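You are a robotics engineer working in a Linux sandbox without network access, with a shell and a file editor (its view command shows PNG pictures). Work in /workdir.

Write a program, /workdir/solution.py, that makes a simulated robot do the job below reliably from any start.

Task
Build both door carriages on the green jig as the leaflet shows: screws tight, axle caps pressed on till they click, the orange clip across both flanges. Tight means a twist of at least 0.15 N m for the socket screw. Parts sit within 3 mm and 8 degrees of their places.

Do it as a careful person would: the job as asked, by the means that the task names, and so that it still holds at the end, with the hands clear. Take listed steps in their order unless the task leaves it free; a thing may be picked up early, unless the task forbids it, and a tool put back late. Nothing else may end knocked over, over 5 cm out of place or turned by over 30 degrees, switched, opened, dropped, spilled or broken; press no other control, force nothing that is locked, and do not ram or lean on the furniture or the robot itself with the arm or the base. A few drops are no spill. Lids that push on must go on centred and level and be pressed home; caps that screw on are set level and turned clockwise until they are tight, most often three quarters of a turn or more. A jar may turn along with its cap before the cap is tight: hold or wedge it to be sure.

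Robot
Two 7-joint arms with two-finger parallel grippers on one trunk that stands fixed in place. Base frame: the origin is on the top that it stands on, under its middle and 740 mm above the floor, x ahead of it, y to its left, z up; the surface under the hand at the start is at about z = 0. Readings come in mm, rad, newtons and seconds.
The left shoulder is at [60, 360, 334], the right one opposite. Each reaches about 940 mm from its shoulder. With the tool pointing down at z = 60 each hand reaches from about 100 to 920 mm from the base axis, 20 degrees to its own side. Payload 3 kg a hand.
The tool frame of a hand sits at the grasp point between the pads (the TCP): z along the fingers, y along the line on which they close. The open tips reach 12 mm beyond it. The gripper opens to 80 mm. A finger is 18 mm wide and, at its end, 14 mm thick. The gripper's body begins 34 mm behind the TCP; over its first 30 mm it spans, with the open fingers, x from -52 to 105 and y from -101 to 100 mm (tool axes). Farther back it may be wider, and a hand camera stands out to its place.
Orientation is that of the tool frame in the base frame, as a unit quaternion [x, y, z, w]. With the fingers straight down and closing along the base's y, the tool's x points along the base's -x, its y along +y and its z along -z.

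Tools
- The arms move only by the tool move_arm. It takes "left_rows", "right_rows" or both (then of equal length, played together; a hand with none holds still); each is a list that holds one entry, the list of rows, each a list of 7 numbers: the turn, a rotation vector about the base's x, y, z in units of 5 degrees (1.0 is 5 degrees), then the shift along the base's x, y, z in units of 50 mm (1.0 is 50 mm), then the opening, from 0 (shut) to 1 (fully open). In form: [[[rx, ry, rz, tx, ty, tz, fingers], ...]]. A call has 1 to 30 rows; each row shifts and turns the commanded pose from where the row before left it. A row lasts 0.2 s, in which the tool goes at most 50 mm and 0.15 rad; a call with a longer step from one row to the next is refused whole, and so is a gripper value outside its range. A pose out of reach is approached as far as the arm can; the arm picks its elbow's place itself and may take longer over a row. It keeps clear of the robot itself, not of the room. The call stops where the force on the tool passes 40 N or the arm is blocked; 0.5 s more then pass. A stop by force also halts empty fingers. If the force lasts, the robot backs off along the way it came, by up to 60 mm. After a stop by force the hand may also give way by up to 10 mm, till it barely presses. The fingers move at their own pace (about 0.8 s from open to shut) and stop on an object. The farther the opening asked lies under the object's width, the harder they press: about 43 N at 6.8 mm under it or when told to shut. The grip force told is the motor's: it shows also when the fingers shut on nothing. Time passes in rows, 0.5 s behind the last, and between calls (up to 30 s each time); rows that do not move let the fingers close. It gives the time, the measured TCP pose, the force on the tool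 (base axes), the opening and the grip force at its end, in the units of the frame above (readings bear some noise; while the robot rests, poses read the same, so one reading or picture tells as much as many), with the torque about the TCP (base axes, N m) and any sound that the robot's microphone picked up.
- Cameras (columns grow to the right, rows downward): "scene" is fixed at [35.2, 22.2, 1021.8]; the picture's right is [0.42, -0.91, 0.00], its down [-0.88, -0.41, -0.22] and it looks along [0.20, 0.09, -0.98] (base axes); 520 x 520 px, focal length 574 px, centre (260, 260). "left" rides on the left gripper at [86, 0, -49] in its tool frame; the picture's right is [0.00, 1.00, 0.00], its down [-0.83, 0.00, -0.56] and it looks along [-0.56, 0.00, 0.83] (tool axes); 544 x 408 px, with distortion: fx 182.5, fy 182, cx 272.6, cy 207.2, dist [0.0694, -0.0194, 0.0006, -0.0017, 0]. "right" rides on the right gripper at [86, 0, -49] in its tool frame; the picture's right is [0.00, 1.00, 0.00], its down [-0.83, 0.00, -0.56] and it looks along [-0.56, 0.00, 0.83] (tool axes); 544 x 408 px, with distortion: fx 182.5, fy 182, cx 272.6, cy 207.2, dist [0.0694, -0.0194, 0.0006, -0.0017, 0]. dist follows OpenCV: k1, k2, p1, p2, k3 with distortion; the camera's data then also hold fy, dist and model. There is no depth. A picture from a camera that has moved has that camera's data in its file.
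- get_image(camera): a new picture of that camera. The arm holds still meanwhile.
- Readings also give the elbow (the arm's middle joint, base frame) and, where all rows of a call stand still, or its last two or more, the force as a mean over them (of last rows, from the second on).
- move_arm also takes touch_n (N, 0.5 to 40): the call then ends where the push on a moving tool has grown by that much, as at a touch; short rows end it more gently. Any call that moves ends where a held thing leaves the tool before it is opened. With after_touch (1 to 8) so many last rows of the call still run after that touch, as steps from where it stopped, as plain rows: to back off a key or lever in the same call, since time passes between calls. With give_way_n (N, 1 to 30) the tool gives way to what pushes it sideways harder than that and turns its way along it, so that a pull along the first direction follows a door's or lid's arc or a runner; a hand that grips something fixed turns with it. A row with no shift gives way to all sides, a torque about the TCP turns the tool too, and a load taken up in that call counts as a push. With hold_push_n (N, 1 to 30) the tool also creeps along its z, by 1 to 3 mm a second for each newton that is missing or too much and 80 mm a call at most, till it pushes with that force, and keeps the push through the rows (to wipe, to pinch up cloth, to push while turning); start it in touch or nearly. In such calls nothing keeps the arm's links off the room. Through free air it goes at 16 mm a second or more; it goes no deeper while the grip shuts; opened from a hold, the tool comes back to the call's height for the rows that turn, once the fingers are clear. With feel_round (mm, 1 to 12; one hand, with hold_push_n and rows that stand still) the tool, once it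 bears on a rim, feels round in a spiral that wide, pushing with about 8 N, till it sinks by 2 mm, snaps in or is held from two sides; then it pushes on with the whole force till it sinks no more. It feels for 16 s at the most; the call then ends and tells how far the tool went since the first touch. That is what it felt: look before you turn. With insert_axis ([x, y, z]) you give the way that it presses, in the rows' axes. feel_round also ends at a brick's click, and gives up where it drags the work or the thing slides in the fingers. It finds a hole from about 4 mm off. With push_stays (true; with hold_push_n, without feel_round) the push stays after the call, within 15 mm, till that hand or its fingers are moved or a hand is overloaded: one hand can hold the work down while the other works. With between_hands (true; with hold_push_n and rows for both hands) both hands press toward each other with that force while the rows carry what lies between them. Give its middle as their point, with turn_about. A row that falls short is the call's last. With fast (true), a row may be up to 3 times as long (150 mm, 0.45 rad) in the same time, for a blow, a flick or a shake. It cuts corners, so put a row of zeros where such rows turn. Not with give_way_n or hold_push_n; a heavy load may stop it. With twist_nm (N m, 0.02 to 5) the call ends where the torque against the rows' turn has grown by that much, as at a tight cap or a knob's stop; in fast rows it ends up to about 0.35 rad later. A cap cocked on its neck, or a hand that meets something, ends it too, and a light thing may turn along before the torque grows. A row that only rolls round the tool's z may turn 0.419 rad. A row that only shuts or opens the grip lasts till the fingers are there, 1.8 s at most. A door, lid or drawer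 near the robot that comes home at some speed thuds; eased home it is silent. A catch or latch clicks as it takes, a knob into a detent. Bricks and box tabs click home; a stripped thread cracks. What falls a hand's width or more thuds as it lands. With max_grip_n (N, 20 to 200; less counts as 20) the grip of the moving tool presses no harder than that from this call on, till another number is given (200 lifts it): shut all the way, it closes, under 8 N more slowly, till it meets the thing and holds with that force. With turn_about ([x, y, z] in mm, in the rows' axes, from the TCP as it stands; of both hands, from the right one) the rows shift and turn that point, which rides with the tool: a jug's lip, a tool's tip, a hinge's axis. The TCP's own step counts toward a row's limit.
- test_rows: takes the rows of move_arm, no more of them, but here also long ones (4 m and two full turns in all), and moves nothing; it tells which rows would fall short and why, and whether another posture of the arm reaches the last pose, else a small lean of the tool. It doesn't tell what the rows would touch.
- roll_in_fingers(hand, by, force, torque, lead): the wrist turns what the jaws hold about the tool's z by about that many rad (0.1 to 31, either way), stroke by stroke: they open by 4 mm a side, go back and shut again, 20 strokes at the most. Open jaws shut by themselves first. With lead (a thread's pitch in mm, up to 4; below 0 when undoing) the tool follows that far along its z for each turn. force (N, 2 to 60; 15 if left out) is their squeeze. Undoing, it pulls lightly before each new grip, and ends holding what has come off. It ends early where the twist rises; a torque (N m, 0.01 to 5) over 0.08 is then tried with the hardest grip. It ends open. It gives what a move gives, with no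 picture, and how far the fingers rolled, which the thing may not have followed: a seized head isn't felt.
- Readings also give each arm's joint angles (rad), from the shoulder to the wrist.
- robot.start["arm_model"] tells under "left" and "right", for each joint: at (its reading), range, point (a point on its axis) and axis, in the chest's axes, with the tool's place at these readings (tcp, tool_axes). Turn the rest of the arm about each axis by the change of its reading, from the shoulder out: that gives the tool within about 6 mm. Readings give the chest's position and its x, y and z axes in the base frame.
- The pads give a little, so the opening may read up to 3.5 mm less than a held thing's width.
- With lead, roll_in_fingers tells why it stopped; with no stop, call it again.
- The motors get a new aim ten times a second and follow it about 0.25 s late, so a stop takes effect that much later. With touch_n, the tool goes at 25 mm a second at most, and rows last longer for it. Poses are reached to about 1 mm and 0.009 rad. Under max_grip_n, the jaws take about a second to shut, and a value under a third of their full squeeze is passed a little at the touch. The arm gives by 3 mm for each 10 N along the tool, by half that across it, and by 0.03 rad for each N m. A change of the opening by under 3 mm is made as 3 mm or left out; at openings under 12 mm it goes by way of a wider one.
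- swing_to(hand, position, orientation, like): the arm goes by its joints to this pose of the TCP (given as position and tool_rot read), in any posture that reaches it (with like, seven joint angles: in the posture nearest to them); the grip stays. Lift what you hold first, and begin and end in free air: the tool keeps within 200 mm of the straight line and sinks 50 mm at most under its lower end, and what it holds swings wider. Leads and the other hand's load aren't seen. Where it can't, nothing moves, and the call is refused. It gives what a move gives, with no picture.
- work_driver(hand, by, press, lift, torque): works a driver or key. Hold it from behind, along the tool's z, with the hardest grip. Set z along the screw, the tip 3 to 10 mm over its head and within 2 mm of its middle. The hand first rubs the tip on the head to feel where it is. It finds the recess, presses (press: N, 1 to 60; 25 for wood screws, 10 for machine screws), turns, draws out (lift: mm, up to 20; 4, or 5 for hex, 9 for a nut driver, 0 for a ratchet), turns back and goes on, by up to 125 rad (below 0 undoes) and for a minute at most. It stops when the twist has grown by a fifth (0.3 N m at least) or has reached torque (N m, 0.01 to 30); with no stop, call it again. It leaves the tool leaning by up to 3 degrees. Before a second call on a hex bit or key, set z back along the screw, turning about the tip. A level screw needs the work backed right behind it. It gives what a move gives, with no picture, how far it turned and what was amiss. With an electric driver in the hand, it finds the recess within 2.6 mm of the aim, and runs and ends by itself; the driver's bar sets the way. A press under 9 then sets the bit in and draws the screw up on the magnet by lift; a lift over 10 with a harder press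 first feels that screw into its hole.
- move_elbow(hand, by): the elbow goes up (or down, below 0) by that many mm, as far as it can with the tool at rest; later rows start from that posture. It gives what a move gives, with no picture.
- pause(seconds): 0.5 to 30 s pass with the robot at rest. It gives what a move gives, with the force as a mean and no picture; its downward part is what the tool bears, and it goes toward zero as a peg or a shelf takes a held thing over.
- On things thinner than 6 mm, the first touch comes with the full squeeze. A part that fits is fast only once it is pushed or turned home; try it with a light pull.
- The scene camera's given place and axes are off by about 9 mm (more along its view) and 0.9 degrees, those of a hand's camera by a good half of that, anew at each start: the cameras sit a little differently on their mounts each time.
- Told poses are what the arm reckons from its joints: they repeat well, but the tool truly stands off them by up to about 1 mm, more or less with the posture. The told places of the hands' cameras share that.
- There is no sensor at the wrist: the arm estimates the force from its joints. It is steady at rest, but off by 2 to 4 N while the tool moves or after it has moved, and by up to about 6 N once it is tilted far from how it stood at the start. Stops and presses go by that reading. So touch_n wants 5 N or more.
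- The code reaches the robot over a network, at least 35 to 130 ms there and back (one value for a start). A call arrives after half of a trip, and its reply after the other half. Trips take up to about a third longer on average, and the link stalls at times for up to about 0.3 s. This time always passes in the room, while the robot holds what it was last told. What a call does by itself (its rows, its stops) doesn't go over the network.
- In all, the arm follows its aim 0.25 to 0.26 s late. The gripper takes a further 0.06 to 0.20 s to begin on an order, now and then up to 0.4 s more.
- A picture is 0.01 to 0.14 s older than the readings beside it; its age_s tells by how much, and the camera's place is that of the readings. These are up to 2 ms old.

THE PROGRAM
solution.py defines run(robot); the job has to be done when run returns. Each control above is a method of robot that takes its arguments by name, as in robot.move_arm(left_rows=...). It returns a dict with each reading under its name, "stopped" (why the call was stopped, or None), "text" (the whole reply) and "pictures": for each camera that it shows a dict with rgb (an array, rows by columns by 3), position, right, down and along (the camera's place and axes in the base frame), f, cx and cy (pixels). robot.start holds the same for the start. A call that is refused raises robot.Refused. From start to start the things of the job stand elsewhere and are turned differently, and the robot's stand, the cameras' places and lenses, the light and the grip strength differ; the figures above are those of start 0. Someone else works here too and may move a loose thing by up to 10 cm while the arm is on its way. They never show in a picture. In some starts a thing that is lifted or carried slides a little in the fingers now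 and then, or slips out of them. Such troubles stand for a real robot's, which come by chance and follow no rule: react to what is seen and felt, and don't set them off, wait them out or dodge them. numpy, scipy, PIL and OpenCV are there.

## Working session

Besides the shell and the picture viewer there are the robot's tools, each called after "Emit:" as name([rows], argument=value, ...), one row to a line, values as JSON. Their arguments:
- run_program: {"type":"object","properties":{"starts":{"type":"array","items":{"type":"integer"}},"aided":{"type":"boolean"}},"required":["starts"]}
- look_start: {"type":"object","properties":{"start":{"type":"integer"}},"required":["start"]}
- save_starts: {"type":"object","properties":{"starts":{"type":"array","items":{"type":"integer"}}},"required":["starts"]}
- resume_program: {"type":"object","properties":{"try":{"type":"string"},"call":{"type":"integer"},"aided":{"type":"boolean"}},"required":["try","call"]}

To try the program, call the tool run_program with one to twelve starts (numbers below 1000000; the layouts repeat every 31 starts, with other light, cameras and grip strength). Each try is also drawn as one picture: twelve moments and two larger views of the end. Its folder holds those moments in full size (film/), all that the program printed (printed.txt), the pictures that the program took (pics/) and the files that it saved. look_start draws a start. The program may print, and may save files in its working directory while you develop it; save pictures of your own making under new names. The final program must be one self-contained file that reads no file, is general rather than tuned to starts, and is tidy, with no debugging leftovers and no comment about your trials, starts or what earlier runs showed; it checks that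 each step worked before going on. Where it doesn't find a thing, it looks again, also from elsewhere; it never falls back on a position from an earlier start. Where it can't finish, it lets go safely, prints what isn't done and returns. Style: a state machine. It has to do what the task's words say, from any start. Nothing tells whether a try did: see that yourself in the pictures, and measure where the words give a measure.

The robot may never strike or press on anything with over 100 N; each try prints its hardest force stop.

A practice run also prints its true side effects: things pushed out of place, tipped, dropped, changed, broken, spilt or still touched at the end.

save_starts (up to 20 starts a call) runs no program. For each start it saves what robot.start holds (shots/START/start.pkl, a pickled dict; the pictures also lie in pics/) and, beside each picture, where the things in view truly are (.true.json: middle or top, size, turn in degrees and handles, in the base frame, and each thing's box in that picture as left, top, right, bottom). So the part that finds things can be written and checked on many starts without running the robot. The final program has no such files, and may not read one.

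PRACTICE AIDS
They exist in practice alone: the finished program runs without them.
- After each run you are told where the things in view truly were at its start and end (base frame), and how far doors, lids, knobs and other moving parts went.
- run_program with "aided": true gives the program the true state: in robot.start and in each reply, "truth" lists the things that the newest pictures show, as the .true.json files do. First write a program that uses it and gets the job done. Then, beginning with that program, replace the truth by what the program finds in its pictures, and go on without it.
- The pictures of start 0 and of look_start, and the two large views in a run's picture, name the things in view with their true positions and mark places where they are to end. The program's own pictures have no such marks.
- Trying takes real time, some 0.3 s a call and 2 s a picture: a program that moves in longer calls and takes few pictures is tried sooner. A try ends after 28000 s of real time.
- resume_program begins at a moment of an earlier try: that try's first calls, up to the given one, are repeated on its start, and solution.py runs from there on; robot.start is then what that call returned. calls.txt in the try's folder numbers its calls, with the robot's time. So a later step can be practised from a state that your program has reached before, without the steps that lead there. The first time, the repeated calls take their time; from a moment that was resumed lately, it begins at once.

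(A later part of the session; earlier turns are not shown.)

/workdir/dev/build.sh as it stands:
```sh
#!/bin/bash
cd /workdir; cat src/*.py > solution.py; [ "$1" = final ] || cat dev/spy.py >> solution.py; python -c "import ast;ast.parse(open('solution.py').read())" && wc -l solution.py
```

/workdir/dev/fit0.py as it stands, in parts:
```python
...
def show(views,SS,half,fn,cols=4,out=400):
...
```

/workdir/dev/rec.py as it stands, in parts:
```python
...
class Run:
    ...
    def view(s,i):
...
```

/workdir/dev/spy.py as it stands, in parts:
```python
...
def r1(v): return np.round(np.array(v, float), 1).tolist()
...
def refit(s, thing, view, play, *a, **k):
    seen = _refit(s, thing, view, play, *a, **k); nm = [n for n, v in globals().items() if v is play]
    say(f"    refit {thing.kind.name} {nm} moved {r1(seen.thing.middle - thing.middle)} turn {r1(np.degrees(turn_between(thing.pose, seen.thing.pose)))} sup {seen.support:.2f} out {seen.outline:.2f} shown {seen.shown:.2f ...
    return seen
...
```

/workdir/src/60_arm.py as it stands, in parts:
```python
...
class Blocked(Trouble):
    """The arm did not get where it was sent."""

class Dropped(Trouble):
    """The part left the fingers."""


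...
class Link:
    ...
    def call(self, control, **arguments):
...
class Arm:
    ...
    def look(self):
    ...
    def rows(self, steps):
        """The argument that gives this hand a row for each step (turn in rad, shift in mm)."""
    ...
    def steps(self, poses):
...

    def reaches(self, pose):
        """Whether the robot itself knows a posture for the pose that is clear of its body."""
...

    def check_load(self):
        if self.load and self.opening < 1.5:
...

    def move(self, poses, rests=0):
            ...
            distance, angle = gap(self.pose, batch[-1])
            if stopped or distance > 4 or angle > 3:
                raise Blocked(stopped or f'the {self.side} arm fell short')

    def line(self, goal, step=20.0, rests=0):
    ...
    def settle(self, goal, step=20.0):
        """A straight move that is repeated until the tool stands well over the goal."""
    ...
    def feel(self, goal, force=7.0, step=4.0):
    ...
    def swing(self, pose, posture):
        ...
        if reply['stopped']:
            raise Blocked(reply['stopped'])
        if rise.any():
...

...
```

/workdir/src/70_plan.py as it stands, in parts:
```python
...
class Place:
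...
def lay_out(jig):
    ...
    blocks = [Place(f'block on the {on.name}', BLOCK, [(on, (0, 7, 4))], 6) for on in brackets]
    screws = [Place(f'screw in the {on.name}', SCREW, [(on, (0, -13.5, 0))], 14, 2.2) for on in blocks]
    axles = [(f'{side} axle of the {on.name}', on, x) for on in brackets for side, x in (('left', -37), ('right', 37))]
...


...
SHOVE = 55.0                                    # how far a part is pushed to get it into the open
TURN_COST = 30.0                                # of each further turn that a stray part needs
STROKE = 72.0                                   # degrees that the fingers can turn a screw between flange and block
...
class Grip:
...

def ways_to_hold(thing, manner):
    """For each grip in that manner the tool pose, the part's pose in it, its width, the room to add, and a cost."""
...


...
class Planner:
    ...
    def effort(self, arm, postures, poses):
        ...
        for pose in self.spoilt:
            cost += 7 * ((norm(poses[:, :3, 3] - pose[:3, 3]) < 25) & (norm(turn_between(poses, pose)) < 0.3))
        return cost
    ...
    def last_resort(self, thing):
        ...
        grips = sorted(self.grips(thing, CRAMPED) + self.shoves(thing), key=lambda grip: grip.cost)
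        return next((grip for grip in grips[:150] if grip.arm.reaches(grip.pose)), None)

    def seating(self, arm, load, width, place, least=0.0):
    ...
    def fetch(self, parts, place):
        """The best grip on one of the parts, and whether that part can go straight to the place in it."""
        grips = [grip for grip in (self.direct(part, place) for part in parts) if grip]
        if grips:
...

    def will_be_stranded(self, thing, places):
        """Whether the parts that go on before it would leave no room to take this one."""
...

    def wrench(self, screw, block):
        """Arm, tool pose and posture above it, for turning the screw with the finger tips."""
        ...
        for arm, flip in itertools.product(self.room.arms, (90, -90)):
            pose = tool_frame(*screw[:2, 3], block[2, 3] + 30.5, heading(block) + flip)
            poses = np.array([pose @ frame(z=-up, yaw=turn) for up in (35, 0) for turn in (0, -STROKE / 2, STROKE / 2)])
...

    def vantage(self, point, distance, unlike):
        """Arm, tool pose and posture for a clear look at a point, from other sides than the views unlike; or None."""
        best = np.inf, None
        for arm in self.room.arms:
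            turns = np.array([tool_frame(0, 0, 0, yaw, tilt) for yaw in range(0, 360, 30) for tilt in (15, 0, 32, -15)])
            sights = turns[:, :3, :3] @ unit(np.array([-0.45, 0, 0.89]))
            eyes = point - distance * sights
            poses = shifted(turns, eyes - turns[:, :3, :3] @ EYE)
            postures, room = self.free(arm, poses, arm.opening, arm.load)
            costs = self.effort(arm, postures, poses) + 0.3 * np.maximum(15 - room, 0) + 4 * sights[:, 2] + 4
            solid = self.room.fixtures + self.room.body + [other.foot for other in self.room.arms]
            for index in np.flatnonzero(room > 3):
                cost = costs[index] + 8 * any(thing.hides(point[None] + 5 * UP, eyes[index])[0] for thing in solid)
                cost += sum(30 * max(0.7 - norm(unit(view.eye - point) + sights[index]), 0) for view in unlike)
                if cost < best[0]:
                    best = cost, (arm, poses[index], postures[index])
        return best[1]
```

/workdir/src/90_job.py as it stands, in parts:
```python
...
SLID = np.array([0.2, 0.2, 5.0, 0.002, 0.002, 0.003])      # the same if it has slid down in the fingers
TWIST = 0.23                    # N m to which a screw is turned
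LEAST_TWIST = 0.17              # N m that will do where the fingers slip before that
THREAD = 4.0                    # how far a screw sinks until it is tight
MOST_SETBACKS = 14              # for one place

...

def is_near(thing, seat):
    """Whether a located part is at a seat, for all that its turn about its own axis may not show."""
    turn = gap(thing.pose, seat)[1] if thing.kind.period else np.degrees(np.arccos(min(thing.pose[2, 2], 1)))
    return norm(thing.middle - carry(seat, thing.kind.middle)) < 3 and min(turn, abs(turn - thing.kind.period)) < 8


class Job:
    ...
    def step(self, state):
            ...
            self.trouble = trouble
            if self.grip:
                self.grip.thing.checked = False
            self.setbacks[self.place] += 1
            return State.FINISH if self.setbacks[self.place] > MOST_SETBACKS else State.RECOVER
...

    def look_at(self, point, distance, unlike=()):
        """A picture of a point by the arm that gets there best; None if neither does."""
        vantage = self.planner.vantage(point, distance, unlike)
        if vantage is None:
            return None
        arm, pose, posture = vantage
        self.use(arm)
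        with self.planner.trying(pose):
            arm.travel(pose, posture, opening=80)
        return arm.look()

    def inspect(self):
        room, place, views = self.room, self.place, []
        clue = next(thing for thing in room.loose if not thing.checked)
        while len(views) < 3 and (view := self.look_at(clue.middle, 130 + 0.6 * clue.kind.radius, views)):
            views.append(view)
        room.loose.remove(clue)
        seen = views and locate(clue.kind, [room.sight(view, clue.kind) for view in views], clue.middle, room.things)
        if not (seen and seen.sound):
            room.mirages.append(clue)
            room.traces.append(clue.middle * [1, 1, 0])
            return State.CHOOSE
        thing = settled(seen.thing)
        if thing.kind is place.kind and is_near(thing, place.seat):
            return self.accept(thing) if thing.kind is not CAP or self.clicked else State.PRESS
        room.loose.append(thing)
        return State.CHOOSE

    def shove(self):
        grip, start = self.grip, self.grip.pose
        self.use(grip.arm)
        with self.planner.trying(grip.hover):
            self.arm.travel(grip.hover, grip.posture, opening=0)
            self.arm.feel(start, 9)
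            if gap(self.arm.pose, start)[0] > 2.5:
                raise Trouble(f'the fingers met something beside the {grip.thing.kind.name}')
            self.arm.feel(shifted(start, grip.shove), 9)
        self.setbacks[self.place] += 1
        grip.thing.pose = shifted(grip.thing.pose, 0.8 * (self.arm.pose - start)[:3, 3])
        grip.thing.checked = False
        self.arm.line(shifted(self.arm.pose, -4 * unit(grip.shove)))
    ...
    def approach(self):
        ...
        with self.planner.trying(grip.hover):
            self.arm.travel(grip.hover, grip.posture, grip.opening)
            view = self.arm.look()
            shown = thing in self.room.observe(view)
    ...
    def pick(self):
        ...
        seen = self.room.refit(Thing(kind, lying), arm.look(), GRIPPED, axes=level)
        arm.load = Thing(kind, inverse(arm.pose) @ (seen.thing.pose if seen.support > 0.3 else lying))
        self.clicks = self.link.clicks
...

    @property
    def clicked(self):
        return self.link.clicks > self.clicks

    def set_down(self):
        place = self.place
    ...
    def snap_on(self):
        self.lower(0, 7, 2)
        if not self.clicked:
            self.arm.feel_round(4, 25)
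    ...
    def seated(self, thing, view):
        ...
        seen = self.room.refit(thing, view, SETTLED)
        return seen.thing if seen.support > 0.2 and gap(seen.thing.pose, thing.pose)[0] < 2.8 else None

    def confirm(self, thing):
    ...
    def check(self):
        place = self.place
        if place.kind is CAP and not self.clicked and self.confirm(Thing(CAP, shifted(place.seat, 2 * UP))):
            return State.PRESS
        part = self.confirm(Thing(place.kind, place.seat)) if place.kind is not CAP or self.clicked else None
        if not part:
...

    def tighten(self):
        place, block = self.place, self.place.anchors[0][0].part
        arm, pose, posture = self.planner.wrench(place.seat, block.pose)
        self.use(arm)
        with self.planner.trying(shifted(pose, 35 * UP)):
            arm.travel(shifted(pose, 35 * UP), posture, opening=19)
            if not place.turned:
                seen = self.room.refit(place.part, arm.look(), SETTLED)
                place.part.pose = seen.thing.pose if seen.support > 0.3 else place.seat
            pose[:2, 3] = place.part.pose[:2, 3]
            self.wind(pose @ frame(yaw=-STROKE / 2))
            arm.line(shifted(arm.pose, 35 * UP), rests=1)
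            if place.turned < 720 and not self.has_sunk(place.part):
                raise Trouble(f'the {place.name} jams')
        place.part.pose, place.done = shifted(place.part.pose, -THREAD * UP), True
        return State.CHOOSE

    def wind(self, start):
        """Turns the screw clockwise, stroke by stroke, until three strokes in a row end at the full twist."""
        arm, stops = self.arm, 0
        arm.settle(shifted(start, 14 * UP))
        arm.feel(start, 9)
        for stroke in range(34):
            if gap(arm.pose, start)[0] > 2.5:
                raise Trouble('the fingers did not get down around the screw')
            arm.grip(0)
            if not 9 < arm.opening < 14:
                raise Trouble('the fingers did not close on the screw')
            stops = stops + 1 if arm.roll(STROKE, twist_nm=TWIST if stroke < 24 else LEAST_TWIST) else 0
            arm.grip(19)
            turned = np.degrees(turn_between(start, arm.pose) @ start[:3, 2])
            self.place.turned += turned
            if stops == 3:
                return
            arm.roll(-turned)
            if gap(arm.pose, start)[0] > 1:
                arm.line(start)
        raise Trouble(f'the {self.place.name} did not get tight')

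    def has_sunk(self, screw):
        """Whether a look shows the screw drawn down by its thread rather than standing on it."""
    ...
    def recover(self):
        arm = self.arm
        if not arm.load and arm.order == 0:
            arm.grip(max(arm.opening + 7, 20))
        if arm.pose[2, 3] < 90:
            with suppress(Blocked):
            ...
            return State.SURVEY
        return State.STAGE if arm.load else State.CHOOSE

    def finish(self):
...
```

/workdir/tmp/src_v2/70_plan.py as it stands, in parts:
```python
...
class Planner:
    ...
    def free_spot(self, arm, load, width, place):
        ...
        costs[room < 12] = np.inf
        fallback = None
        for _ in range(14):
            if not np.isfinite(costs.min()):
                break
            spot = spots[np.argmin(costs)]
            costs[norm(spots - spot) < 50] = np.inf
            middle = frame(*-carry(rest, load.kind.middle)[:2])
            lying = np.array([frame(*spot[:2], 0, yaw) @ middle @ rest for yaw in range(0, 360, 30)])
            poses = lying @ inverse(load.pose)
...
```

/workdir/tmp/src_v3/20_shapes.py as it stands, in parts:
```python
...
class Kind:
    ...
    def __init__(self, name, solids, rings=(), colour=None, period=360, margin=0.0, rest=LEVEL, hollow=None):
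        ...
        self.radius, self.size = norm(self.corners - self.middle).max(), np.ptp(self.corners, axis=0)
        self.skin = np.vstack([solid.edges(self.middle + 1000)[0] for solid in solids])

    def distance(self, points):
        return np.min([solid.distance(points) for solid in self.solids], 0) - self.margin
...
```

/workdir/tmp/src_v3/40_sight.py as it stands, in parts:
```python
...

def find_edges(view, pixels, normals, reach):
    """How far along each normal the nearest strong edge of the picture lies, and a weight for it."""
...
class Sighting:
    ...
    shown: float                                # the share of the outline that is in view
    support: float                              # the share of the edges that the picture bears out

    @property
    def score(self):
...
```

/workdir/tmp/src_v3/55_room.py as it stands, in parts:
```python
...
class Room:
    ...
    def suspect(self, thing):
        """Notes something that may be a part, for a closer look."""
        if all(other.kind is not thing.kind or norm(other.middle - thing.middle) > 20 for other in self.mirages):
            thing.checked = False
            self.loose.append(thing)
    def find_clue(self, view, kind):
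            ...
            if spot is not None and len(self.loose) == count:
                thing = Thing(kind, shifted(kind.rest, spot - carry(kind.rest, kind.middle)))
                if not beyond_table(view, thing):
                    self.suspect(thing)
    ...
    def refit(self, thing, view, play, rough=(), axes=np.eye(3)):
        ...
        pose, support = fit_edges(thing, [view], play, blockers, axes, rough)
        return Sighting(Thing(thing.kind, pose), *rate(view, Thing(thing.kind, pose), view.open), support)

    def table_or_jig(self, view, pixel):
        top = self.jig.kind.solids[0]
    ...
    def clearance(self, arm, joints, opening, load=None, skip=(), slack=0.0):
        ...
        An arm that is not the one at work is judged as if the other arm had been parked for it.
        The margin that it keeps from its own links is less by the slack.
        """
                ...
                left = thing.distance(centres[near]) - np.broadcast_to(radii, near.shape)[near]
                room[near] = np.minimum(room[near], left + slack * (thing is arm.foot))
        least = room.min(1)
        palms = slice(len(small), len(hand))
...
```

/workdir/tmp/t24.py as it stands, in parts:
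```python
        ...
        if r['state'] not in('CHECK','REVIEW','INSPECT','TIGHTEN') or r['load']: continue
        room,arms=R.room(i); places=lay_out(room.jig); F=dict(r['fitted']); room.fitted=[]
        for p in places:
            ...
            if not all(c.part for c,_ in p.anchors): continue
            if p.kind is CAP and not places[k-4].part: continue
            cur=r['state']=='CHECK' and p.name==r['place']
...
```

```bash
cd /workdir; cp -r src tmp/src_v4; cat > tmp/e1.py <<'E'
exec(open('/workdir/tmp/ed.py').read())
# --- shapes / sight
sub('20_shapes.py', """        self.skin = np.vstack([solid.edges(self.middle + 1000)[0] for solid in solids])
""", """        self.skin = np.vstack([solid.edges(self.middle + 1000)[0] for solid in solids])
        self.core = max(solids, key=lambda solid: np.ptp(solid.corners, axis=0).prod()).corners.mean(0)
""")
sub('40_sight.py', """def find_edges(view, pixels, normals, reach):""", '''def filling(view, thing, blockers):
    """The share of the thing's faces, just inside its edges, that shows its colour."""
    points, core = visible_edges(view, thing, blockers)[0], thing.kind.core
    inner = carry(thing.pose, core + 0.8 * (points - core))
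    return view.sample(view.colour(thing.kind.colour), inner).mean() if len(points) else 0.0


def find_edges(view, pixels, normals, reach):''')
sub('40_sight.py', """    support: float                              # the share of the edges that the picture bears out
""", """    support: float                              # the share of the edges that the picture bears out
    fill: float = 1.0                           # the share of the faces that show the colour
""")
# --- room
sub('55_room.py', """        return Sighting(Thing(thing.kind, pose), *rate(view, Thing(thing.kind, pose), view.open), support)
""", """        thing = Thing(thing.kind, pose)
        return Sighting(thing, *rate(view, thing, view.open), support, filling(view, thing, blockers))
""")
sub('55_room.py', """        if all(other.kind is not thing.kind or norm(other.middle - thing.middle) > 20 for other in self.mirages):
""", """        known = any(other.kind is thing.kind and norm(other.middle - thing.middle) < 20 for other in self.mirages)
        if not known and thing.middle[0] > -20:
""")
sub('55_room.py', """shifted(kind.rest, spot - carry(kind.rest, kind.middle)))
""", """shifted(kind.rest, spot - carry(kind.rest, kind.middle)), np.inf)
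""")
sub('55_room.py', """    def table_or_jig(self""", '''    def is_taken(self, thing):
        """Whether something else is known to fill the place where this thing seems to be."""
        return any((other.distance(thing.skin) + other.kind.margin < -2).mean() > 0.2 for other in self.things)

    def table_or_jig(self''')
sub('55_room.py', """                room[near] = np.minimum(room[near], left + slack * (thing is arm.foot))
""", """                if thing.kind is FOOT:
                    left += slack - 8 * (thing is not arm.foot)
                room[near] = np.minimum(room[near], left)
""")
sub('55_room.py', "The margin that it keeps from its own links is less by the slack.", "The margin that it keeps from its own links and from the arms' feet is less by the slack.")
# --- arm
sub('60_arm.py', '''class Dropped(Trouble):''', '''class Bumped(Blocked):
    """The arm was stopped by something in its way."""


class Dropped(Trouble):''')
cut('60_arm.py', "    def reaches(self, pose):", "    def check_load", '''    def reach(self, *poses):
        """The robot's own verdict on the poses: 2 if it can go straight through them, 1 if it can get to the last."""
        verdict = self.link.call('test_rows', **self.rows(self.steps(poses)))['text']
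        return ('fall short' not in verdict) + ('no clear posture' not in verdict)

''')
sub('60_arm.py', """            if stopped or distance > 4 or angle > 3:
                raise Blocked(stopped or f'the {self.side} arm fell short')
""", """            if stopped:
                raise Bumped(stopped)
            if distance > 4 or angle > 3:
                raise Blocked(f'the {self.side} arm fell short')
""")
sub('60_arm.py', "raise Blocked(reply['stopped'])", "raise Bumped(reply['stopped'])")
# --- plan
sub('70_plan.py', """[Place(f'screw in the {on.name}', SCREW, [(on, (0, -13.5, 0))], 14, 2.2) for on in blocks]""",
    """[Place(f'screw in the {on.name}', SCREW, [(on, (0, -6.5, 4))], 14, 2.2) for on in brackets]""")
sub('70_plan.py', "cost += 7 * ((norm", "cost += 12 * ((norm")
sub('70_plan.py', """        return next((grip for grip in grips[:150] if grip.arm.reaches(grip.pose)), None)
""", """        fallback = None
        for grip in grips[:150]:
            reach = grip.arm.reach(grip.hover, grip.pose)
            if reach == 2 or fallback and grip.cost > fallback.cost + 4:
                return grip if reach == 2 else fallback
            fallback = fallback or (grip if reach else None)
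        return fallback
""")
cut('70_plan.py', "        grips = [grip for grip in (self.direct(part, place)", "    def will_be_stranded", '''        best = cheapest(self.direct(part, place) for part in parts)
        if best and best.cost < STAGE_COST:
            return best, True
        plain = cheapest(grip for part in parts for grip in self.grips(part, PLAIN))
        if best and (not plain or best.cost < plain.cost + STAGE_COST):
            return best, True
        return plain or cheapest(map(self.clear_way, parts)) or cheapest(map(self.last_resort, parts)), False

''')
sub('70_plan.py', "TURN_COST = 30.0 ", "STAGE_COST = 12.0                               # of laying a part down and taking it again\nTURN_COST = 30.0 ")
sub('70_plan.py', "def ways_to_hold(thing, manner):", '''def cheapest(grips):
    return min(filter(None, grips), key=lambda grip: grip.cost, default=None)


def ways_to_hold(thing, manner):''')
sub('70_plan.py', "def wrench(self, screw, block):", "def wrench(self, screw):")
sub('70_plan.py', "pose = tool_frame(*screw[:2, 3], block[2, 3] + 30.5, heading(block) + flip)", "pose = tool_frame(*screw[:2, 3], screw[2, 3] + 30.5, heading(screw) + flip)")
cut('70_plan.py', "    def vantage(self", None, '''    def vantage(self, point, distance, unlike):
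        """Arm, tool pose and posture for a clear look at a point, from other sides than the views unlike; or None."""
        turns = np.array([tool_frame(0, 0, 0, yaw, tilt) for yaw in range(0, 360, 30) for tilt in (15, 0, 32, -15)])
        sights = turns[:, :3, :3] @ unit(np.array([-0.45, 0, 0.89]))
        solid = self.room.fixtures + self.room.body + [arm.foot for arm in self.room.arms]
        best = np.inf, None
        for farther, arm in itertools.product((0, 50, 110), self.room.arms):
            if best[0] < 4 + farther / 8:
                break
            eyes = point - (distance + farther) * sights
            poses = shifted(turns, eyes - turns[:, :3, :3] @ EYE)
            postures, room = self.free(arm, poses, arm.opening, arm.load)
            costs = self.effort(arm, postures, poses) + 0.3 * np.maximum(15 - room, 0) + 4 * sights[:, 2] + 4
            for index in np.flatnonzero(room > 3):
                hidden = any(thing.hides(point[None] + 5 * UP, eyes[index])[0] for thing in solid)
                alike = sum(max(0.7 - norm(unit(view.eye - point) + sights[index]), 0) for view in unlike)
                cost = costs[index] + farther / 8 + 12 * hidden + 30 * alike
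                if cost < best[0]:
                    best = cost, (arm, poses[index], postures[index])
        return best[1]
''')
sub('70_plan.py', "if best[0] < 4 + farther / 8:", "if best[0] < farther / 8:")
# --- job
sub('90_job.py', """TWIST = 0.23                    # N m to which a screw is turned
LEAST_TWIST = 0.17              # N m that will do where the fingers slip before that
THREAD = 4.0                    # how far a screw sinks until it is tight
""", """TWIST = 0.2                     # N m that a tight screw has to stand
THREAD = 4.0                    # how far a screw sinks until it is tight
RUN_DOWN = 1.2 * 360 * THREAD / 1.25            # degrees of strokes that use up the thread, allowing for slip
""")
sub('90_job.py', """            if self.grip:
                self.grip.thing.checked = False
""", """            if self.grip and type(trouble) is not Blocked:
                self.grip.thing.checked = False
""")
cut('90_job.py', "    def look_at(self", "    def shove(self)", '''    def look_at(self, point, distance, unlike=()):
        """A picture of a point by the arm that gets there best; None if neither does."""
        for _ in range(3):
            vantage = self.planner.vantage(point, distance, unlike)
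            if vantage is None:
                break
            arm, pose, posture = vantage
            self.use(arm)
            try:
                with self.planner.trying(pose):
                    arm.travel(pose, posture, opening=80)
                return arm.look()
            except Bumped:
                raise
            except Blocked:
                continue
        return None

    def inspect(self):
        room, place, views = self.room, self.place, []
        clue = next(thing for thing in room.loose if not thing.checked)
        while len(views) < 3 and (view := self.look_at(clue.middle, 130 + 0.6 * clue.kind.radius, views)):
            views.append(view)
        room.loose.remove(clue)
        part, seat = self.identify(clue, views), Thing(place.kind, place.seat)
        if clue.kind is place.kind and norm(clue.middle - seat.middle) < 30:
            sightings = [found for view in views if (found := self.seated(seat, view))]
            if len(sightings) > 1 or part and is_near(part, seat):
                if place.kind is CAP and not self.clicked:
                    return State.PRESS
                return self.accept(sightings[0] if sightings else part)
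        if part:
            room.loose.append(part)
        else:
            room.mirages.append(clue)
            room.traces.append(clue.middle * [1, 1, 0])
        return State.CHOOSE

    def identify(self, clue, views):
        """The part that the views show at a clue, or None."""
        room, kind = self.room, clue.kind
        if len(views) > 1:
            seen = locate(kind, [room.sight(view, kind) for view in views], clue.middle, room.things)
            if seen.sound and not room.is_taken(seen.thing):
                return settled(seen.thing)
        sightings = [room.refit(clue, view, ON_TOP, rough=(6, 3)) for view in views]
        borne_out = [seen for seen in sightings if seen.sound and seen.support > 0.45]
        if np.isfinite(clue.doubt) and 2 * len(borne_out) >= len(views) and not room.is_taken(clue):
            clue.checked = True
            return clue
        return None

''')
sub('90_job.py', '''def is_near(thing, seat):
    """Whether a located part is at a seat, for all that its turn about its own axis may not show."""
    turn = gap(thing.pose, seat)[1] if thing.kind.period else np.degrees(np.arccos(min(thing.pose[2, 2], 1)))
    return norm(thing.middle - carry(seat, thing.kind.middle)) < 3 and min(turn, abs(turn - thing.kind.period)) < 8
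''', '''def is_near(thing, seated):
    """Whether a located part is where a seated one would be, for all that its turn about its own axis may not show."""
    turn = gap(thing.pose, seated.pose)[1] if thing.kind.period else np.degrees(np.arccos(min(thing.pose[2, 2], 1)))
    return norm(thing.middle - seated.middle) < 3 and min(turn, abs(turn - thing.kind.period)) < 8
''')
sub('90_job.py', """            self.arm.travel(grip.hover, grip.posture, opening=0)
""", """            self.hover(0)
""")
sub('90_job.py', """            self.arm.travel(grip.hover, grip.posture, grip.opening)
""", """            self.hover(grip.opening)
""")
sub('90_job.py', """    def shove(self):""", '''    def hover(self, opening):
        """Goes to where the way in to the part begins, if the robot can go on from there."""
        arm, grip = self.arm, self.grip
        if arm.reach(grip.hover, grip.pose):
            arm.travel(grip.hover, grip.posture, opening)
            if arm.reach(backed_off(grip.pose, 24), grip.pose) == 2:
                return
        raise Blocked(f'the {arm.side} arm cannot get at the {grip.thing.kind.name}')

    def shove(self):''')
sub('90_job.py', """        arm.load = Thing(kind, inverse(arm.pose) @""", """        if seen.support < 0.12 and seen.fill < 0.3:
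            self.room.traces.append(grip.thing.middle)
            self.planner.spoilt.append(grip.hover)
            raise Trouble(f'what the fingers closed on is no {kind.name}')
        arm.load = Thing(kind, inverse(arm.pose) @""")
sub('90_job.py', """        return seen.thing if seen.support > 0.2 and gap(seen.thing.pose, thing.pose)[0] < 2.8 else None
""", """        there = seen.support > 0.26 and seen.fill > 0.12 and gap(seen.thing.pose, thing.pose)[0] < 3.3
        return seen.thing if there else None
""")
cut('90_job.py', "    def tighten(self):", "    def has_sunk", '''    def tighten(self):
        place = self.place
        arm, pose, posture = self.planner.wrench(place.seat)
        self.use(arm)
        with self.planner.trying(shifted(pose, 35 * UP)):
            arm.travel(shifted(pose, 35 * UP), posture, opening=19)
            if not place.turned:
                seen = self.room.refit(place.part, arm.look(), SETTLED)
                place.part.pose = seen.thing.pose if seen.support > 0.3 else place.seat
            pose[:2, 3] = place.part.pose[:2, 3]
            self.wind(pose @ frame(yaw=-STROKE / 2))
            arm.line(shifted(arm.pose, 35 * UP), rests=1)
            if not self.has_sunk(place.part):
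                raise Trouble(f'the {place.name} jams')
        place.part.pose, place.done = shifted(place.part.pose, -THREAD * UP), True
        return State.CHOOSE

    def wind(self, start):
        """Runs the screw down with all the twist that the fingers have, and then proves it tight three times."""
        arm, place, proofs = self.arm, self.place, 0
        arm.settle(shifted(start, 14 * UP))
        arm.feel(start, 9)
        for _ in range(40):
            if gap(arm.pose, start)[0] > 2.5:
                raise Trouble('the fingers did not get down around the screw')
            arm.grip(0)
            if not 9 < arm.opening < 14:
                raise Trouble('the fingers did not close on the screw')
            proving = place.turned > RUN_DOWN
            proofs += arm.roll(STROKE, twist_nm=TWIST if proving else 1.0) and proving
            arm.grip(19)
            if proofs == 3:
                return
            turned = np.degrees(turn_between(start, arm.pose) @ start[:3, 2])
            place.turned += turned
            arm.roll(-turned)
            if gap(arm.pose, start)[0] > 1:
                arm.line(start)
        raise Trouble(f'the {place.name} did not get tight')

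''')
sub('90_job.py', """        if not arm.load and arm.order == 0:
            arm.grip(max(arm.opening + 7, 20))
""", """        over_seat = self.direct and self.grip and norm((arm.pose - self.place.seat)[:2, 3]) < 45
        if not arm.load and arm.order == 0:
            arm.grip(max(arm.opening + 7, 20))
""")
sub('90_job.py', """        return State.STAGE if arm.load else State.CHOOSE
""", """        if isinstance(self.trouble, Dropped) and over_seat:
            return State.CHECK
        return State.STAGE if arm.load else State.CHOOSE
""")
E
python tmp/e1.py; dev/build.sh; grep -n "reaches\|in the block" src/*.py dev/*.py
```

```text
2511 solution.py
src/40_sight.py:167:    It looks for the outline of its colour within the rough reaches (pixels), then for all its edges within the
dev/dims.py:4:def dims(S,make,x0,items,reaches=(2.5,2,1.5,1.5),play=None,rough=(4,)):
dev/dims.py:8:    for it,reach in enumerate(reaches):
```

```bash
cd /workdir; cat > tmp/e2.py <<'E'
exec(open('/workdir/tmp/ed.py').read())
sub('55_room.py', ".mean() > 0.2 for other", ".mean() > 0.35 for other")
cut('90_job.py', "    def inspect(self):", "        if part:\n", '''    def inspect(self):
        room, views = self.room, []
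        clue = next(thing for thing in room.loose if not thing.checked)
        while len(views) < 3 and (view := self.look_at(clue.middle, 130 + 0.6 * clue.kind.radius, views)):
            views.append(view)
        room.loose.remove(clue)
        part = self.identify(clue, views)
        for place in self.places:
            seat = Thing(place.kind, place.seat)
            if place.kind is clue.kind is self.place.kind and not place.part and norm(clue.middle - seat.middle) < 30:
                sightings = [found for view in views if (found := self.seated(seat, view))]
                if len(sightings) > 1 or part and is_near(part, seat):
                    self.place = place
                    return State.PRESS if self.unclicked else self.accept(sightings[0] if sightings else part)
''')
sub('90_job.py', '''    @property
    def clicked(self):
        return self.link.clicks > self.clicks
''', '''    @property
    def unclicked(self):
        """Whether the part at hand is a cap that has yet to click."""
        return self.place.kind is CAP and self.link.clicks == self.clicks
''')
sub('90_job.py', "if not self.clicked", "if self.unclicked", 9)
sub('90_job.py', "if place.kind is CAP and not self.clicked and self.confirm", "if self.unclicked and self.confirm")
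sub('90_job.py', "part = self.confirm(Thing(place.kind, place.seat)) if place.kind is not CAP or self.clicked else None", "part = None if self.unclicked else self.confirm(Thing(place.kind, place.seat))")
sub('/workdir/dev/spy.py', """shown {seen.shown:.2f} -> {r1(seen.thing.middle)}""", """fill {seen.fill:.2f} -> {r1(seen.thing.middle)}""")
E
python tmp/e2.py; grep -n "clicked" src/90_job.py; python tmp/t24.py; python - <<'E'
import pickle,numpy as np
D=pickle.load(open('/workdir/tmp/seat.pkl','rb'))
for k in sorted(D):
    a=np.array(D[k]); print(k,len(a),((a[:,0]>0.26)&(a[:,2]>0.12)&(a[:,3]<3.3)).mean().round(3))
E
```

```text
29:    PRESS = auto()              # push a cap home that was let go before it clicked
190:                    return State.PRESS if self.unclicked else self.accept(sightings[0] if sightings else part)
349:    def unclicked(self):
367:        if self.unclicked:
369:        if self.unclicked and self.above_seat() < 3:
371:        if self.unclicked:
383:        if self.unclicked:
404:        if self.unclicked and self.confirm(Thing(CAP, shifted(place.seat, 2 * UP))):
406:        part = None if self.unclicked else self.confirm(Thing(place.kind, place.seat))
('block', 'cur') 16 sup [0.58 0.62 0.73 0.79 0.82] out [0.75 0.89 0.92] fill [1. 1. 1. 1. 1.] gap 1.4
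('block', 'empty') 2 sup [0.04 0.04 0.08 0.12 0.13] out [-0.17 -0.12 -0.07] fill [0. 0. 0. 0. 0.] gap 0.6
('block', 'full') 185 sup [0.15 0.33 0.54 0.71 0.87] out [0.46 0.81 0.94] fill [0.82 0.85 0.93 1.   1.  ] gap 2.9
('bracket', 'cur') 16 sup [0.54 0.56 0.68 0.75 0.78] out [0.73 0.82 0.87] fill [0.95 0.95 0.96 0.98 0.98] gap 1.1
('bracket', 'empty') 1 sup [0.06 0.06 0.06 0.06 0.06] out [-0.09 -0.09 -0.09] fill [0.02 0.02 0.02 0.02 0.02] gap 0.4
('bracket', 'full') 198 sup [0.37 0.43 0.56 0.65 0.76] out [0.1  0.6  0.89] fill [0.48 0.64 0.81 0.95 0.98] gap 1.8
('cap', 'cur') 32 sup [0.62 0.64 0.71 0.74 0.76] out [0.76 0.82 0.89] fill [1. 1. 1. 1. 1.] gap 2.8
('cap', 'empty') 65 sup [0.11 0.17 0.31 0.59 0.93] out [-0.22  0.    0.  ] fill [0. 0. 0. 0. 0.] gap 3.0
('cap', 'full') 71 sup [0.38 0.42 0.64 0.75 0.81] out [0.68 0.84 0.92] fill [0.97 0.99 1.   1.   1.  ] gap 3.2
('clip', 'cur') 8 sup [0.76 0.76 0.8  0.91 0.93] out [0.74 0.8  0.83] fill [0.99 1.   1.   1.   1.  ] gap 1.0
('clip', 'empty') 100 sup [0.02 0.05 0.15 0.24 0.4 ] out [-0.18 -0.01  0.05] fill [0.   0.   0.   0.   0.06] gap 2.5
('clip', 'full') 11 sup [0.64 0.64 0.75 0.84 0.84] out [0.56 0.74 0.85] fill [0.76 0.79 0.94 0.99 1.  ] gap 1.0
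('screw', 'empty') 191 sup [0.   0.1  0.39 0.79 0.86] out [-0.12  0.39  0.65] fill [0.   0.03 0.48 0.89 0.98] gap 2.1
('wheel', 'cur') 31 sup [0.48 0.52 0.59 0.68 0.71] out [0.25 0.36 0.58] fill [0.97 0.98 1.   1.   1.  ] gap 1.3
('wheel', 'empty') 220 sup [0.02 0.03 0.08 0.13 0.2 ] out [-0.04  0.17  0.56] fill [0.5  0.64 0.93 1.   1.  ] gap 2.7
('wheel', 'full') 178 sup [0.33 0.42 0.55 0.76 0.83] out [-0.18  0.13  0.63] fill [0.7  0.74 0.87 1.   1.  ] gap 2.0
('block', 'cur') 16 1.0
('block', 'empty') 2 0.0
('block', 'full') 185 0.968
('bracket', 'cur') 16 1.0
('bracket', 'empty') 1 0.0
('bracket', 'full') 198 1.0
('cap', 'cur') 32 1.0
('cap', 'empty') 65 0.0
('cap', 'full') 71 1.0
('clip', 'cur') 8 1.0
('clip', 'empty') 100 0.0
('clip', 'full') 11 1.0
('screw', 'empty') 191 0.796
('wheel', 'cur') 31 1.0
('wheel', 'empty') 220 0.0
('wheel', 'full') 178 1.0
```

```bash
cd /workdir; sed -i "s/F=dict(r\['fitted'\]); room.fitted=\[\]/F={a.replace('in the block on the','in the'):b for a,b in r['fitted']}; room.fitted=[]; r['place']=(r['place'] or '').replace('in the block on the','in the')/; s/            if p.kind is CAP and not places\[k-4\].part: continue/            if p.kind is not SCREW or not places[k-2].part: continue/" tmp/t24.py; python tmp/t24.py; python - <<'E'
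import pickle,numpy as np
D=pickle.load(open('/workdir/tmp/seat.pkl','rb'))
for k in sorted(D):
    a=np.array(D[k]); print(k,len(a),((a[:,0]>0.26)&(a[:,2]>0.12)&(a[:,3]<3.3)).mean().round(3))
print(np.array(D['screw','empty'])[:,[0,1,2]].round(2).tolist())
E
```

```text
('screw', 'cur') 16 sup [0.46 0.46 0.59 0.7  0.71] out [0.4  0.41 0.48] fill [0.78 0.81 0.91 0.97 0.98] gap 1.8
('screw', 'empty') 2 sup [0.07 0.08 0.15 0.21 0.22] out [-0.01 -0.    0.01] fill [0.03 0.03 0.04 0.05 0.05] gap 1.1
('screw', 'full') 147 sup [0.13 0.28 0.76 0.86 0.97] out [-0.01  0.39  0.67] fill [0.14 0.27 0.55 0.83 0.97] gap 2.3
('screw', 'cur') 16 1.0
('screw', 'empty') 2 0.0
('screw', 'full') 147 0.952
[[0.22, -0.01, 0.05], [0.07, 0.01, 0.03]]
```

```bash
cd /workdir; dev/build.sh; cat tmp/x3.py >> solution.py
```

```text
2513 solution.py
```

Emit:
run_program(starts=[0,9,10,6,1,3], aided=true)

```text
start 0: the program ran to its end; ended at 1820 s after 1239 calls; force stops 0; side effects: none; picture: runs/041_start0/film.png
truly, at the start (base frame, mm): roller bracket middle [404.0, 149.0, 13.0], turned 7.0 degrees; anti-jump block middle [440.0, 8.0, 11.0], turned -119.0 degrees; door wheel middle [114.0, 156.0, 6.0], turned 113.0 degrees; roller bracket middle [483.0, 411.0, 13.0], turned -24.0 degrees; anti-jump block middle [259.0, -195.0, 11.0], turned 147.0 degrees; door wheel middle [323.0, 513.0, 6.0], turned -16.0 degrees; door wheel middle [185.0, 267.0, 6.0], turned 18.0 degrees; pair clip middle [112.0, -17.0, 9.0], turned 62.0 degrees; socket screw middle [398.0, -57.0, 5.0], turned -107.0 degrees; axle cap middle [18.0, -170.0, 6.0], turned -62.0 degrees; axle cap middle [89.0, -105.0, 6.0], turned 14.0 degrees; socket screw middle [336.0, -25.0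, 5.0], turned -139.0 degrees; axle cap middle [351.0, -168.0, 6.0], turned 144.0 degrees; axle cap middle [356.0, -90.0, 6.0], turned -47.0 degrees; leaflet middle [601.0, 89.0, 133.0], turned -90.0 degrees
truly, at the end (base frame, mm): roller bracket middle [267.0, 155.0, 31.0], turned -90.0 degrees; anti-jump block middle [274.0, 5.0, 33.0], turned -90.0 degrees; door wheel middle [282.0, 42.0, 30.0], turned 4.0 degrees; door wheel middle [282.0, 192.0, 30.0], turned 54.0 degrees; roller bracket middle [267.0, 5.0, 31.0], turned -90.0 degrees; anti-jump block middle [274.0, 155.0, 33.0], turned -90.0 degrees; door wheel middle [282.0, 118.0, 30.0], turned -137.0 degrees; door wheel middle [282.0, -32.0, 30.0], turned 37.0 degrees; pair clip middle [235.0, 80.0, 42.0], turned 89.0 degrees; socket screw middle [260.0, 155.0, 31.0], turned -7.0 degrees; axle cap middle [282.0, -32.0, 43.0], turned -121.0 degrees; axle cap middle [282.0, 42.0, 43.0], turned -61.0 degrees; socket screw middle [260.0, 5.0, 31.0], turned -44.0 degrees; axle cap middle [282.0, 118.0, 43.0], turned 2.0 degrees; axle cap middle [282.0, 192.0, 43.0], turned 58.0 degrees; screw holder middle [290.0, -337.0, 16.0], turned -109.0 degrees
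Both carriages are built.
clock 1820 real 2378 cpu 140 calls 1239 stage 13 search 15 inspect 22 shove 0 approach 44
#127 CARRY bracket: the part left the fingers
#132 CHECK bracket: the left bracket does not sit in its place
#247 CARRY block: the part left the fingers
#252 CHECK block: the block on the right bracket does not sit in its place
#268 PICK block: the fingers met something on their way to the block
#283 PICK block: the fingers met something on their way to the block
#381 CARRY screw: the part left the fingers
#385 CHECK screw: the screw in the left bracket does not sit in its place

start 9: the program ran to its end; ended at 1660 s after 1001 calls; force stops 0; side effects: none; picture: runs/041_start9/film.png
truly, at the start (base frame, mm): roller bracket middle [174.0, 196.0, 13.0], turned -76.0 degrees; anti-jump block middle [460.0, 114.0, 11.0], turned 1.0 degrees; door wheel middle [428.0, 191.0, 6.0], turned -2.0 degrees; door wheel middle [414.0, 548.0, 6.0], turned -81.0 degrees; roller bracket middle [283.0, 512.0, 13.0], turned -74.0 degrees; anti-jump block middle [504.0, -226.0, 11.0], turned -140.0 degrees; door wheel middle [538.0, 530.0, 6.0], turned 36.0 degrees; door wheel middle [486.0, 451.0, 6.0], turned -23.0 degrees; pair clip middle [259.0, -146.0, 9.0], turned -111.0 degrees; socket screw middle [211.0, -48.0, 5.0], turned -145.0 degrees; axle cap middle [194.0, -54.0, 6.0], turned 43.0 degrees; axle cap middle [204.0, -97.0, 6.0], turned 43.0 degrees; socket screw middle [505.0, -60.0, 5.0], turned 54.0 degrees; axle cap middle [214.0, 15.0, 6.0], turned -80.0 degrees; axle cap middle [459.0, 26.0, 6.0], turned -47.0 degrees; leaflet middle [639.0, 86.0, 133.0], turned -93.0 degrees
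truly, at the end (base frame, mm): roller bracket middle [317.0, 205.0, 31.0], turned -90.0 degrees; anti-jump block middle [324.0, 205.0, 33.0], turned -90.0 degrees; door wheel middle [332.0, 242.0, 30.0], turned -79.0 degrees; door wheel middle [332.0, 168.0, 30.0], turned 158.0 degrees; roller bracket middle [317.0, 55.0, 31.0], turned -90.0 degrees; anti-jump block middle [324.0, 55.0, 33.0], turned -89.0 degrees; door wheel middle [332.0, 18.0, 30.0], turned -38.0 degrees; door wheel middle [332.0, 92.0, 30.0], turned -75.0 degrees; pair clip middle [259.0, -146.0, 9.0], turned -111.0 degrees; socket screw middle [310.0, 205.0, 31.0], turned -6.0 degrees; axle cap middle [332.0, 242.0, 43.0], turned 44.0 degrees; axle cap middle [332.0, 92.0, 43.0], turned 44.0 degrees; socket screw middle [310.0, 55.0, 31.0], turned -24.0 degrees; axle cap middle [309.0, 228.0, 30.0], turned 152.0 degrees; axle cap middle [332.0, 168.0, 43.0], turned 20.0 degrees
Not done: cap on the right axle of the right bracket, clip (no way to take a cap).
clock 1660 real 2088 cpu 253 calls 1001 stage 6 search 7 inspect 24 shove 0 approach 30
#70 CARRY bracket: the part left the fingers
#190 CARRY block: the part left the fingers
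#286 CARRY screw: the part left the fingers
#619 CARRY wheel: the part left the fingers
#744 CARRY cap: the part left the fingers
#792 CARRY cap: the part left the fingers
#798 CHECK cap: the cap on the left axle of the left bracket does not sit in its place
#821 CARRY cap: the part left the fingers

start 10: the program ran to its end; ended at 1468 s after 1021 calls; force stops 0; side effects: none; picture: runs/041_start10/film.png
truly, at the start (base frame, mm): roller bracket middle [245.0, 306.0, 13.0], turned 8.0 degrees; anti-jump block middle [195.0, -225.0, 11.0], turned 29.0 degrees; door wheel middle [169.0, 60.0, 6.0], turned -58.0 degrees; door wheel middle [345.0, 350.0, 6.0], turned 150.0 degrees; roller bracket middle [255.0, 464.0, 13.0], turned 75.0 degrees; anti-jump block middle [236.0, 61.0, 11.0], turned 25.0 degrees; door wheel middle [493.0, 410.0, 6.0], turned 157.0 degrees; door wheel middle [411.0, 306.0, 6.0], turned 119.0 degrees; pair clip middle [437.0, -109.0, 9.0], turned 134.0 degrees; socket screw middle [466.0, -219.0, 5.0], turned -158.0 degrees; axle cap middle [503.0, -138.0, 6.0], turned 81.0 degrees; axle cap middle [262.0, -337.0, 6.0], turned -117.0 degrees; socket screw middle [301.0, -364.0, 5.0], turned -118.0 degrees; axle cap middle [231.0, -81.0, 6.0], turned -170.0 degrees; axle cap middle [343.0, -453.0, 6.0], turned 134.0 degrees; leaflet middle [596.0, 105.0, 133.0], turned -90.0 degrees
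truly, at the end (base frame, mm): roller bracket middle [316.0, -95.0, 31.0], turned -90.0 degrees; anti-jump block middle [324.0, -95.0, 33.0], turned -91.0 degrees; door wheel middle [332.0, 92.0, 30.0], turned -140.0 degrees; door wheel middle [332.0, -132.0, 30.0], turned 75.0 degrees; roller bracket middle [317.0, 55.0, 31.0], turned -90.0 degrees; anti-jump block middle [323.0, 55.0, 33.0], turned -90.0 degrees; door wheel middle [332.0, -59.0, 30.0], turned 81.0 degrees; door wheel middle [332.0, 18.0, 30.0], turned 106.0 degrees; pair clip middle [285.0, -20.0, 42.0], turned -90.0 degrees; socket screw middle [310.0, 55.0, 31.0], turned -6.0 degrees; axle cap middle [332.0, -59.0, 43.0], turned 110.0 degrees; axle cap middle [332.0, -133.0, 43.0], turned -132.0 degrees; socket screw middle [310.0, -95.0, 31.0], turned -7.0 degrees; axle cap middle [332.0, 92.0, 43.0], turned 102.0 degrees; axle cap middle [332.0, 18.0, 43.0], turned -118.0 degrees; hex key middle [470.0, -406.0, 54.0], turned -61.0 degrees
Both carriages are built.
clock 1468 real 1911 cpu 90 calls 1021 stage 11 search 8 inspect 12 shove 0 approach 37
#191 CARRY block: the part left the fingers
#257 CARRY screw: the part left the fingers
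#524 CARRY wheel: the part left the fingers
#529 CHECK wheel: the wheel on the left axle of the left bracket does not sit in its pla
#714 CARRY cap: the part left the fingers
#763 CARRY cap: the part left the fingers
#791 CARRY cap: the part left the fingers
#905 CARRY clip: the part left the fingers

start 6: the program ran to its end; ended at 1503 s after 1039 calls; force stops 0; side effects: none; picture: runs/041_start6/film.png
truly, at the start (base frame, mm): roller bracket middle [172.0, 183.0, 13.0], turned 119.0 degrees; anti-jump block middle [439.0, 176.0, 11.0], turned -99.0 degrees; door wheel middle [494.0, 413.0, 6.0], turned 77.0 degrees; door wheel middle [294.0, 385.0, 6.0], turned 66.0 degrees; roller bracket middle [210.0, 602.0, 13.0], turned -169.0 degrees; anti-jump block middle [425.0, 18.0, 11.0], turned -130.0 degrees; door wheel middle [465.0, 285.0, 6.0], turned -113.0 degrees; door wheel middle [340.0, 642.0, 6.0], turned -175.0 degrees; pair clip middle [230.0, -139.0, 9.0], turned -19.0 degrees; socket screw middle [200.0, -265.0, 5.0], turned -21.0 degrees; axle cap middle [86.0, -89.0, 6.0], turned -65.0 degrees; axle cap middle [355.0, -64.0, 6.0], turned 64.0 degrees; socket screw middle [494.0, -103.0, 5.0], turned -122.0 degrees; axle cap middle [171.0, -33.0, 6.0], turned 48.0 degrees; axle cap middle [267.0, -251.0, 6.0], turned 65.0 degrees; leaflet middle [641.0, 115.0, 133.0], turned -92.0 degrees
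truly, at the end (base frame, mm): roller bracket middle [317.0, 255.0, 31.0], turned -90.0 degrees; anti-jump block middle [323.0, 106.0, 33.0], turned -89.0 degrees; door wheel middle [332.0, 292.0, 30.0], turned 122.0 degrees; door wheel middle [332.0, 68.0, 30.0], turned 111.0 degrees; roller bracket middle [316.0, 105.0, 31.0], turned -90.0 degrees; anti-jump block middle [324.0, 255.0, 33.0], turned -90.0 degrees; door wheel middle [332.0, 218.0, 30.0], turned -8.0 degrees; door wheel middle [332.0, 143.0, 30.0], turned 125.0 degrees; pair clip middle [285.0, 180.0, 42.0], turned 90.0 degrees; socket screw middle [310.0, 105.0, 31.0], turned -41.0 degrees; axle cap middle [332.0, 68.0, 43.0], turned 39.0 degrees; axle cap middle [332.0, 218.0, 43.0], turned -110.0 degrees; socket screw middle [310.0, 255.0, 31.0], turned -4.0 degrees; axle cap middle [332.0, 292.0, 43.0], turned -14.0 degrees; axle cap middle [332.0, 142.0, 43.0], turned 35.0 degrees
Both carriages are built.
clock 1503 real 1867 cpu 97 calls 1039 stage 9 search 9 inspect 13 shove 0 approach 39
#77 CARRY bracket: the part left the fingers
#188 CARRY block: the part left the fingers
#193 CHECK block: the block on the left bracket does not sit in its place
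#281 CARRY screw: the part left the fingers
#594 CARRY wheel: the part left the fingers
#599 CHECK wheel: the wheel on the left axle of the left bracket does not sit in its pla
#743 CARRY cap: the part left the fingers
#796 CARRY cap: the part left the fingers

start 1: the program ran to its end; ended at 1385 s after 966 calls; force stops 0; side effects: none; picture: runs/041_start1/film.png
truly, at the start (base frame, mm): roller bracket middle [132.0, 63.0, 13.0], turned -21.0 degrees; anti-jump block middle [220.0, -495.0, 11.0], turned -79.0 degrees; door wheel middle [258.0, 81.0, 6.0], turned -119.0 degrees; door wheel middle [372.0, 73.0, 6.0], turned -142.0 degrees; roller bracket middle [444.0, -85.0, 13.0], turned -129.0 degrees; anti-jump block middle [270.0, -358.0, 11.0], turned -4.0 degrees; door wheel middle [494.0, 172.0, 6.0], turned 83.0 degrees; door wheel middle [463.0, 430.0, 6.0], turned 15.0 degrees; pair clip middle [140.0, -171.0, 9.0], turned 23.0 degrees; socket screw middle [145.0, -163.0, 22.0], turned 146.0 degrees; axle cap middle [447.0, -272.0, 6.0], turned 112.0 degrees; axle cap middle [221.0, -289.0, 6.0], turned -40.0 degrees; socket screw middle [491.0, -210.0, 6.0], turned -14.0 degrees; axle cap middle [416.0, -208.0, 6.0], turned 98.0 degrees; axle cap middle [550.0, -401.0, 6.0], turned 174.0 degrees; leaflet middle [638.0, -69.0, 133.0], turned -93.0 degrees
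truly, at the end (base frame, mm): roller bracket middle [316.0, -195.0, 31.0], turned -90.0 degrees; anti-jump block middle [323.0, -194.0, 33.0], turned -89.0 degrees; door wheel middle [332.0, -7.0, 30.0], turned 105.0 degrees; door wheel middle [333.0, -82.0, 30.0], turned -158.0 degrees; roller bracket middle [317.0, -45.0, 31.0], turned -90.0 degrees; anti-jump block middle [324.0, -44.0, 33.0], turned -89.0 degrees; door wheel middle [332.0, -157.0, 30.0], turned -71.0 degrees; door wheel middle [332.0, -232.0, 30.0], turned -62.0 degrees; pair clip middle [285.0, -121.0, 42.0], turned 89.0 degrees; socket screw middle [310.0, -45.0, 31.0], turned -7.0 degrees; axle cap middle [332.0, -81.0, 43.0], turned 142.0 degrees; axle cap middle [332.0, -232.0, 43.0], turned -101.0 degrees; socket screw middle [310.0, -195.0, 31.0], turned 112.0 degrees; axle cap middle [332.0, -7.0, 43.0], turned -119.0 degrees; axle cap middle [332.0, -158.0, 43.0], turned -19.0 degrees; hex key middle [324.0, -535.0, 54.0], turned -89.0 degrees
Both carriages are built.
clock 1385 real 1850 cpu 80 calls 966 stage 6 search 7 inspect 10 shove 0 approach 36
#63 CARRY bracket: the part left the fingers
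#209 CARRY block: the part left the fingers
#282 CARRY screw: the part left the fingers
#632 CARRY wheel: the part left the fingers
#745 CARRY cap: the part left the fingers
#750 CHECK cap: the cap on the left axle of the left bracket does not sit in its place
#774 CARRY cap: the part left the fingers
#779 CHECK cap: the cap on the left axle of the left bracket does not sit in its place

start 3: the program ran to its end; ended at 1399 s after 1039 calls; force stops 1, the hardest at 40 N; side effects: none; picture: runs/041_start3/film.png
truly, at the start (base frame, mm): roller bracket middle [271.0, 306.0, 13.0], turned -5.0 degrees; anti-jump block middle [128.0, -44.0, 11.0], turned -135.0 degrees; door wheel middle [423.0, 398.0, 6.0], turned 143.0 degrees; door wheel middle [437.0, 91.0, 6.0], turned 32.0 degrees; roller bracket middle [446.0, 278.0, 13.0], turned -46.0 degrees; anti-jump block middle [415.0, -464.0, 11.0], turned -36.0 degrees; door wheel middle [334.0, 188.0, 6.0], turned -24.0 degrees; pair clip middle [426.0, -161.0, 9.0], turned -160.0 degrees; socket screw middle [438.0, -309.0, 5.0], turned -40.0 degrees; axle cap middle [339.0, -271.0, 6.0], turned -40.0 degrees; axle cap middle [156.0, -106.0, 6.0], turned 70.0 degrees; socket screw middle [392.0, -286.0, 5.0], turned -60.0 degrees; axle cap middle [174.0, -451.0, 6.0], turned -117.0 degrees; axle cap middle [372.0, -222.0, 6.0], turned -171.0 degrees; leaflet middle [600.0, -51.0, 133.0], turned -91.0 degrees; hex key middle [333.0, -472.0, 54.0], turned -94.0 degrees
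truly, at the end (base frame, mm): roller bracket middle [266.0, -94.0, 31.0], turned -89.0 degrees; anti-jump block middle [273.0, -95.0, 33.0], turned -90.0 degrees; door wheel middle [282.0, -57.0, 30.0], turned 43.0 degrees; door wheel middle [282.0, 18.0, 30.0], turned -172.0 degrees; roller bracket middle [266.0, 55.0, 31.0], turned -90.0 degrees; anti-jump block middle [274.0, 55.0, 33.0], turned -90.0 degrees; door wheel middle [282.0, 92.0, 30.0], turned -143.0 degrees; door wheel middle [283.0, -131.0, 30.0], turned -37.0 degrees; pair clip middle [235.0, -20.0, 42.0], turned -90.0 degrees; socket screw middle [260.0, -95.0, 31.0], turned -156.0 degrees; axle cap middle [282.0, 18.0, 43.0], turned -20.0 degrees; axle cap middle [282.0, -57.0, 43.0], turned 160.0 degrees; socket screw middle [260.0, 55.0, 31.0], turned -35.0 degrees; axle cap middle [282.0, -131.0, 43.0], turned 36.0 degrees; axle cap middle [282.0, 92.0, 43.0], turned -44.0 degrees; hex key middle [333.0, -472.0, 54.0], turned -94.0 degrees
Both carriages are built.
clock 1399 real 1862 cpu 87 calls 1039 stage 9 search 9 inspect 12 shove 0 approach 42
#67 CARRY bracket: the part left the fingers
#72 CHECK bracket: the left bracket does not sit in its place
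#190 CARRY block: the part left the fingers
#466 CARRY screw: the part left the fingers
#658 CARRY wheel: the part left the fingers
#705 CARRY wheel: the part left the fingers
#777 CARRY cap: the part left the fingers
#894 CARRY cap: the part left the fingers
```

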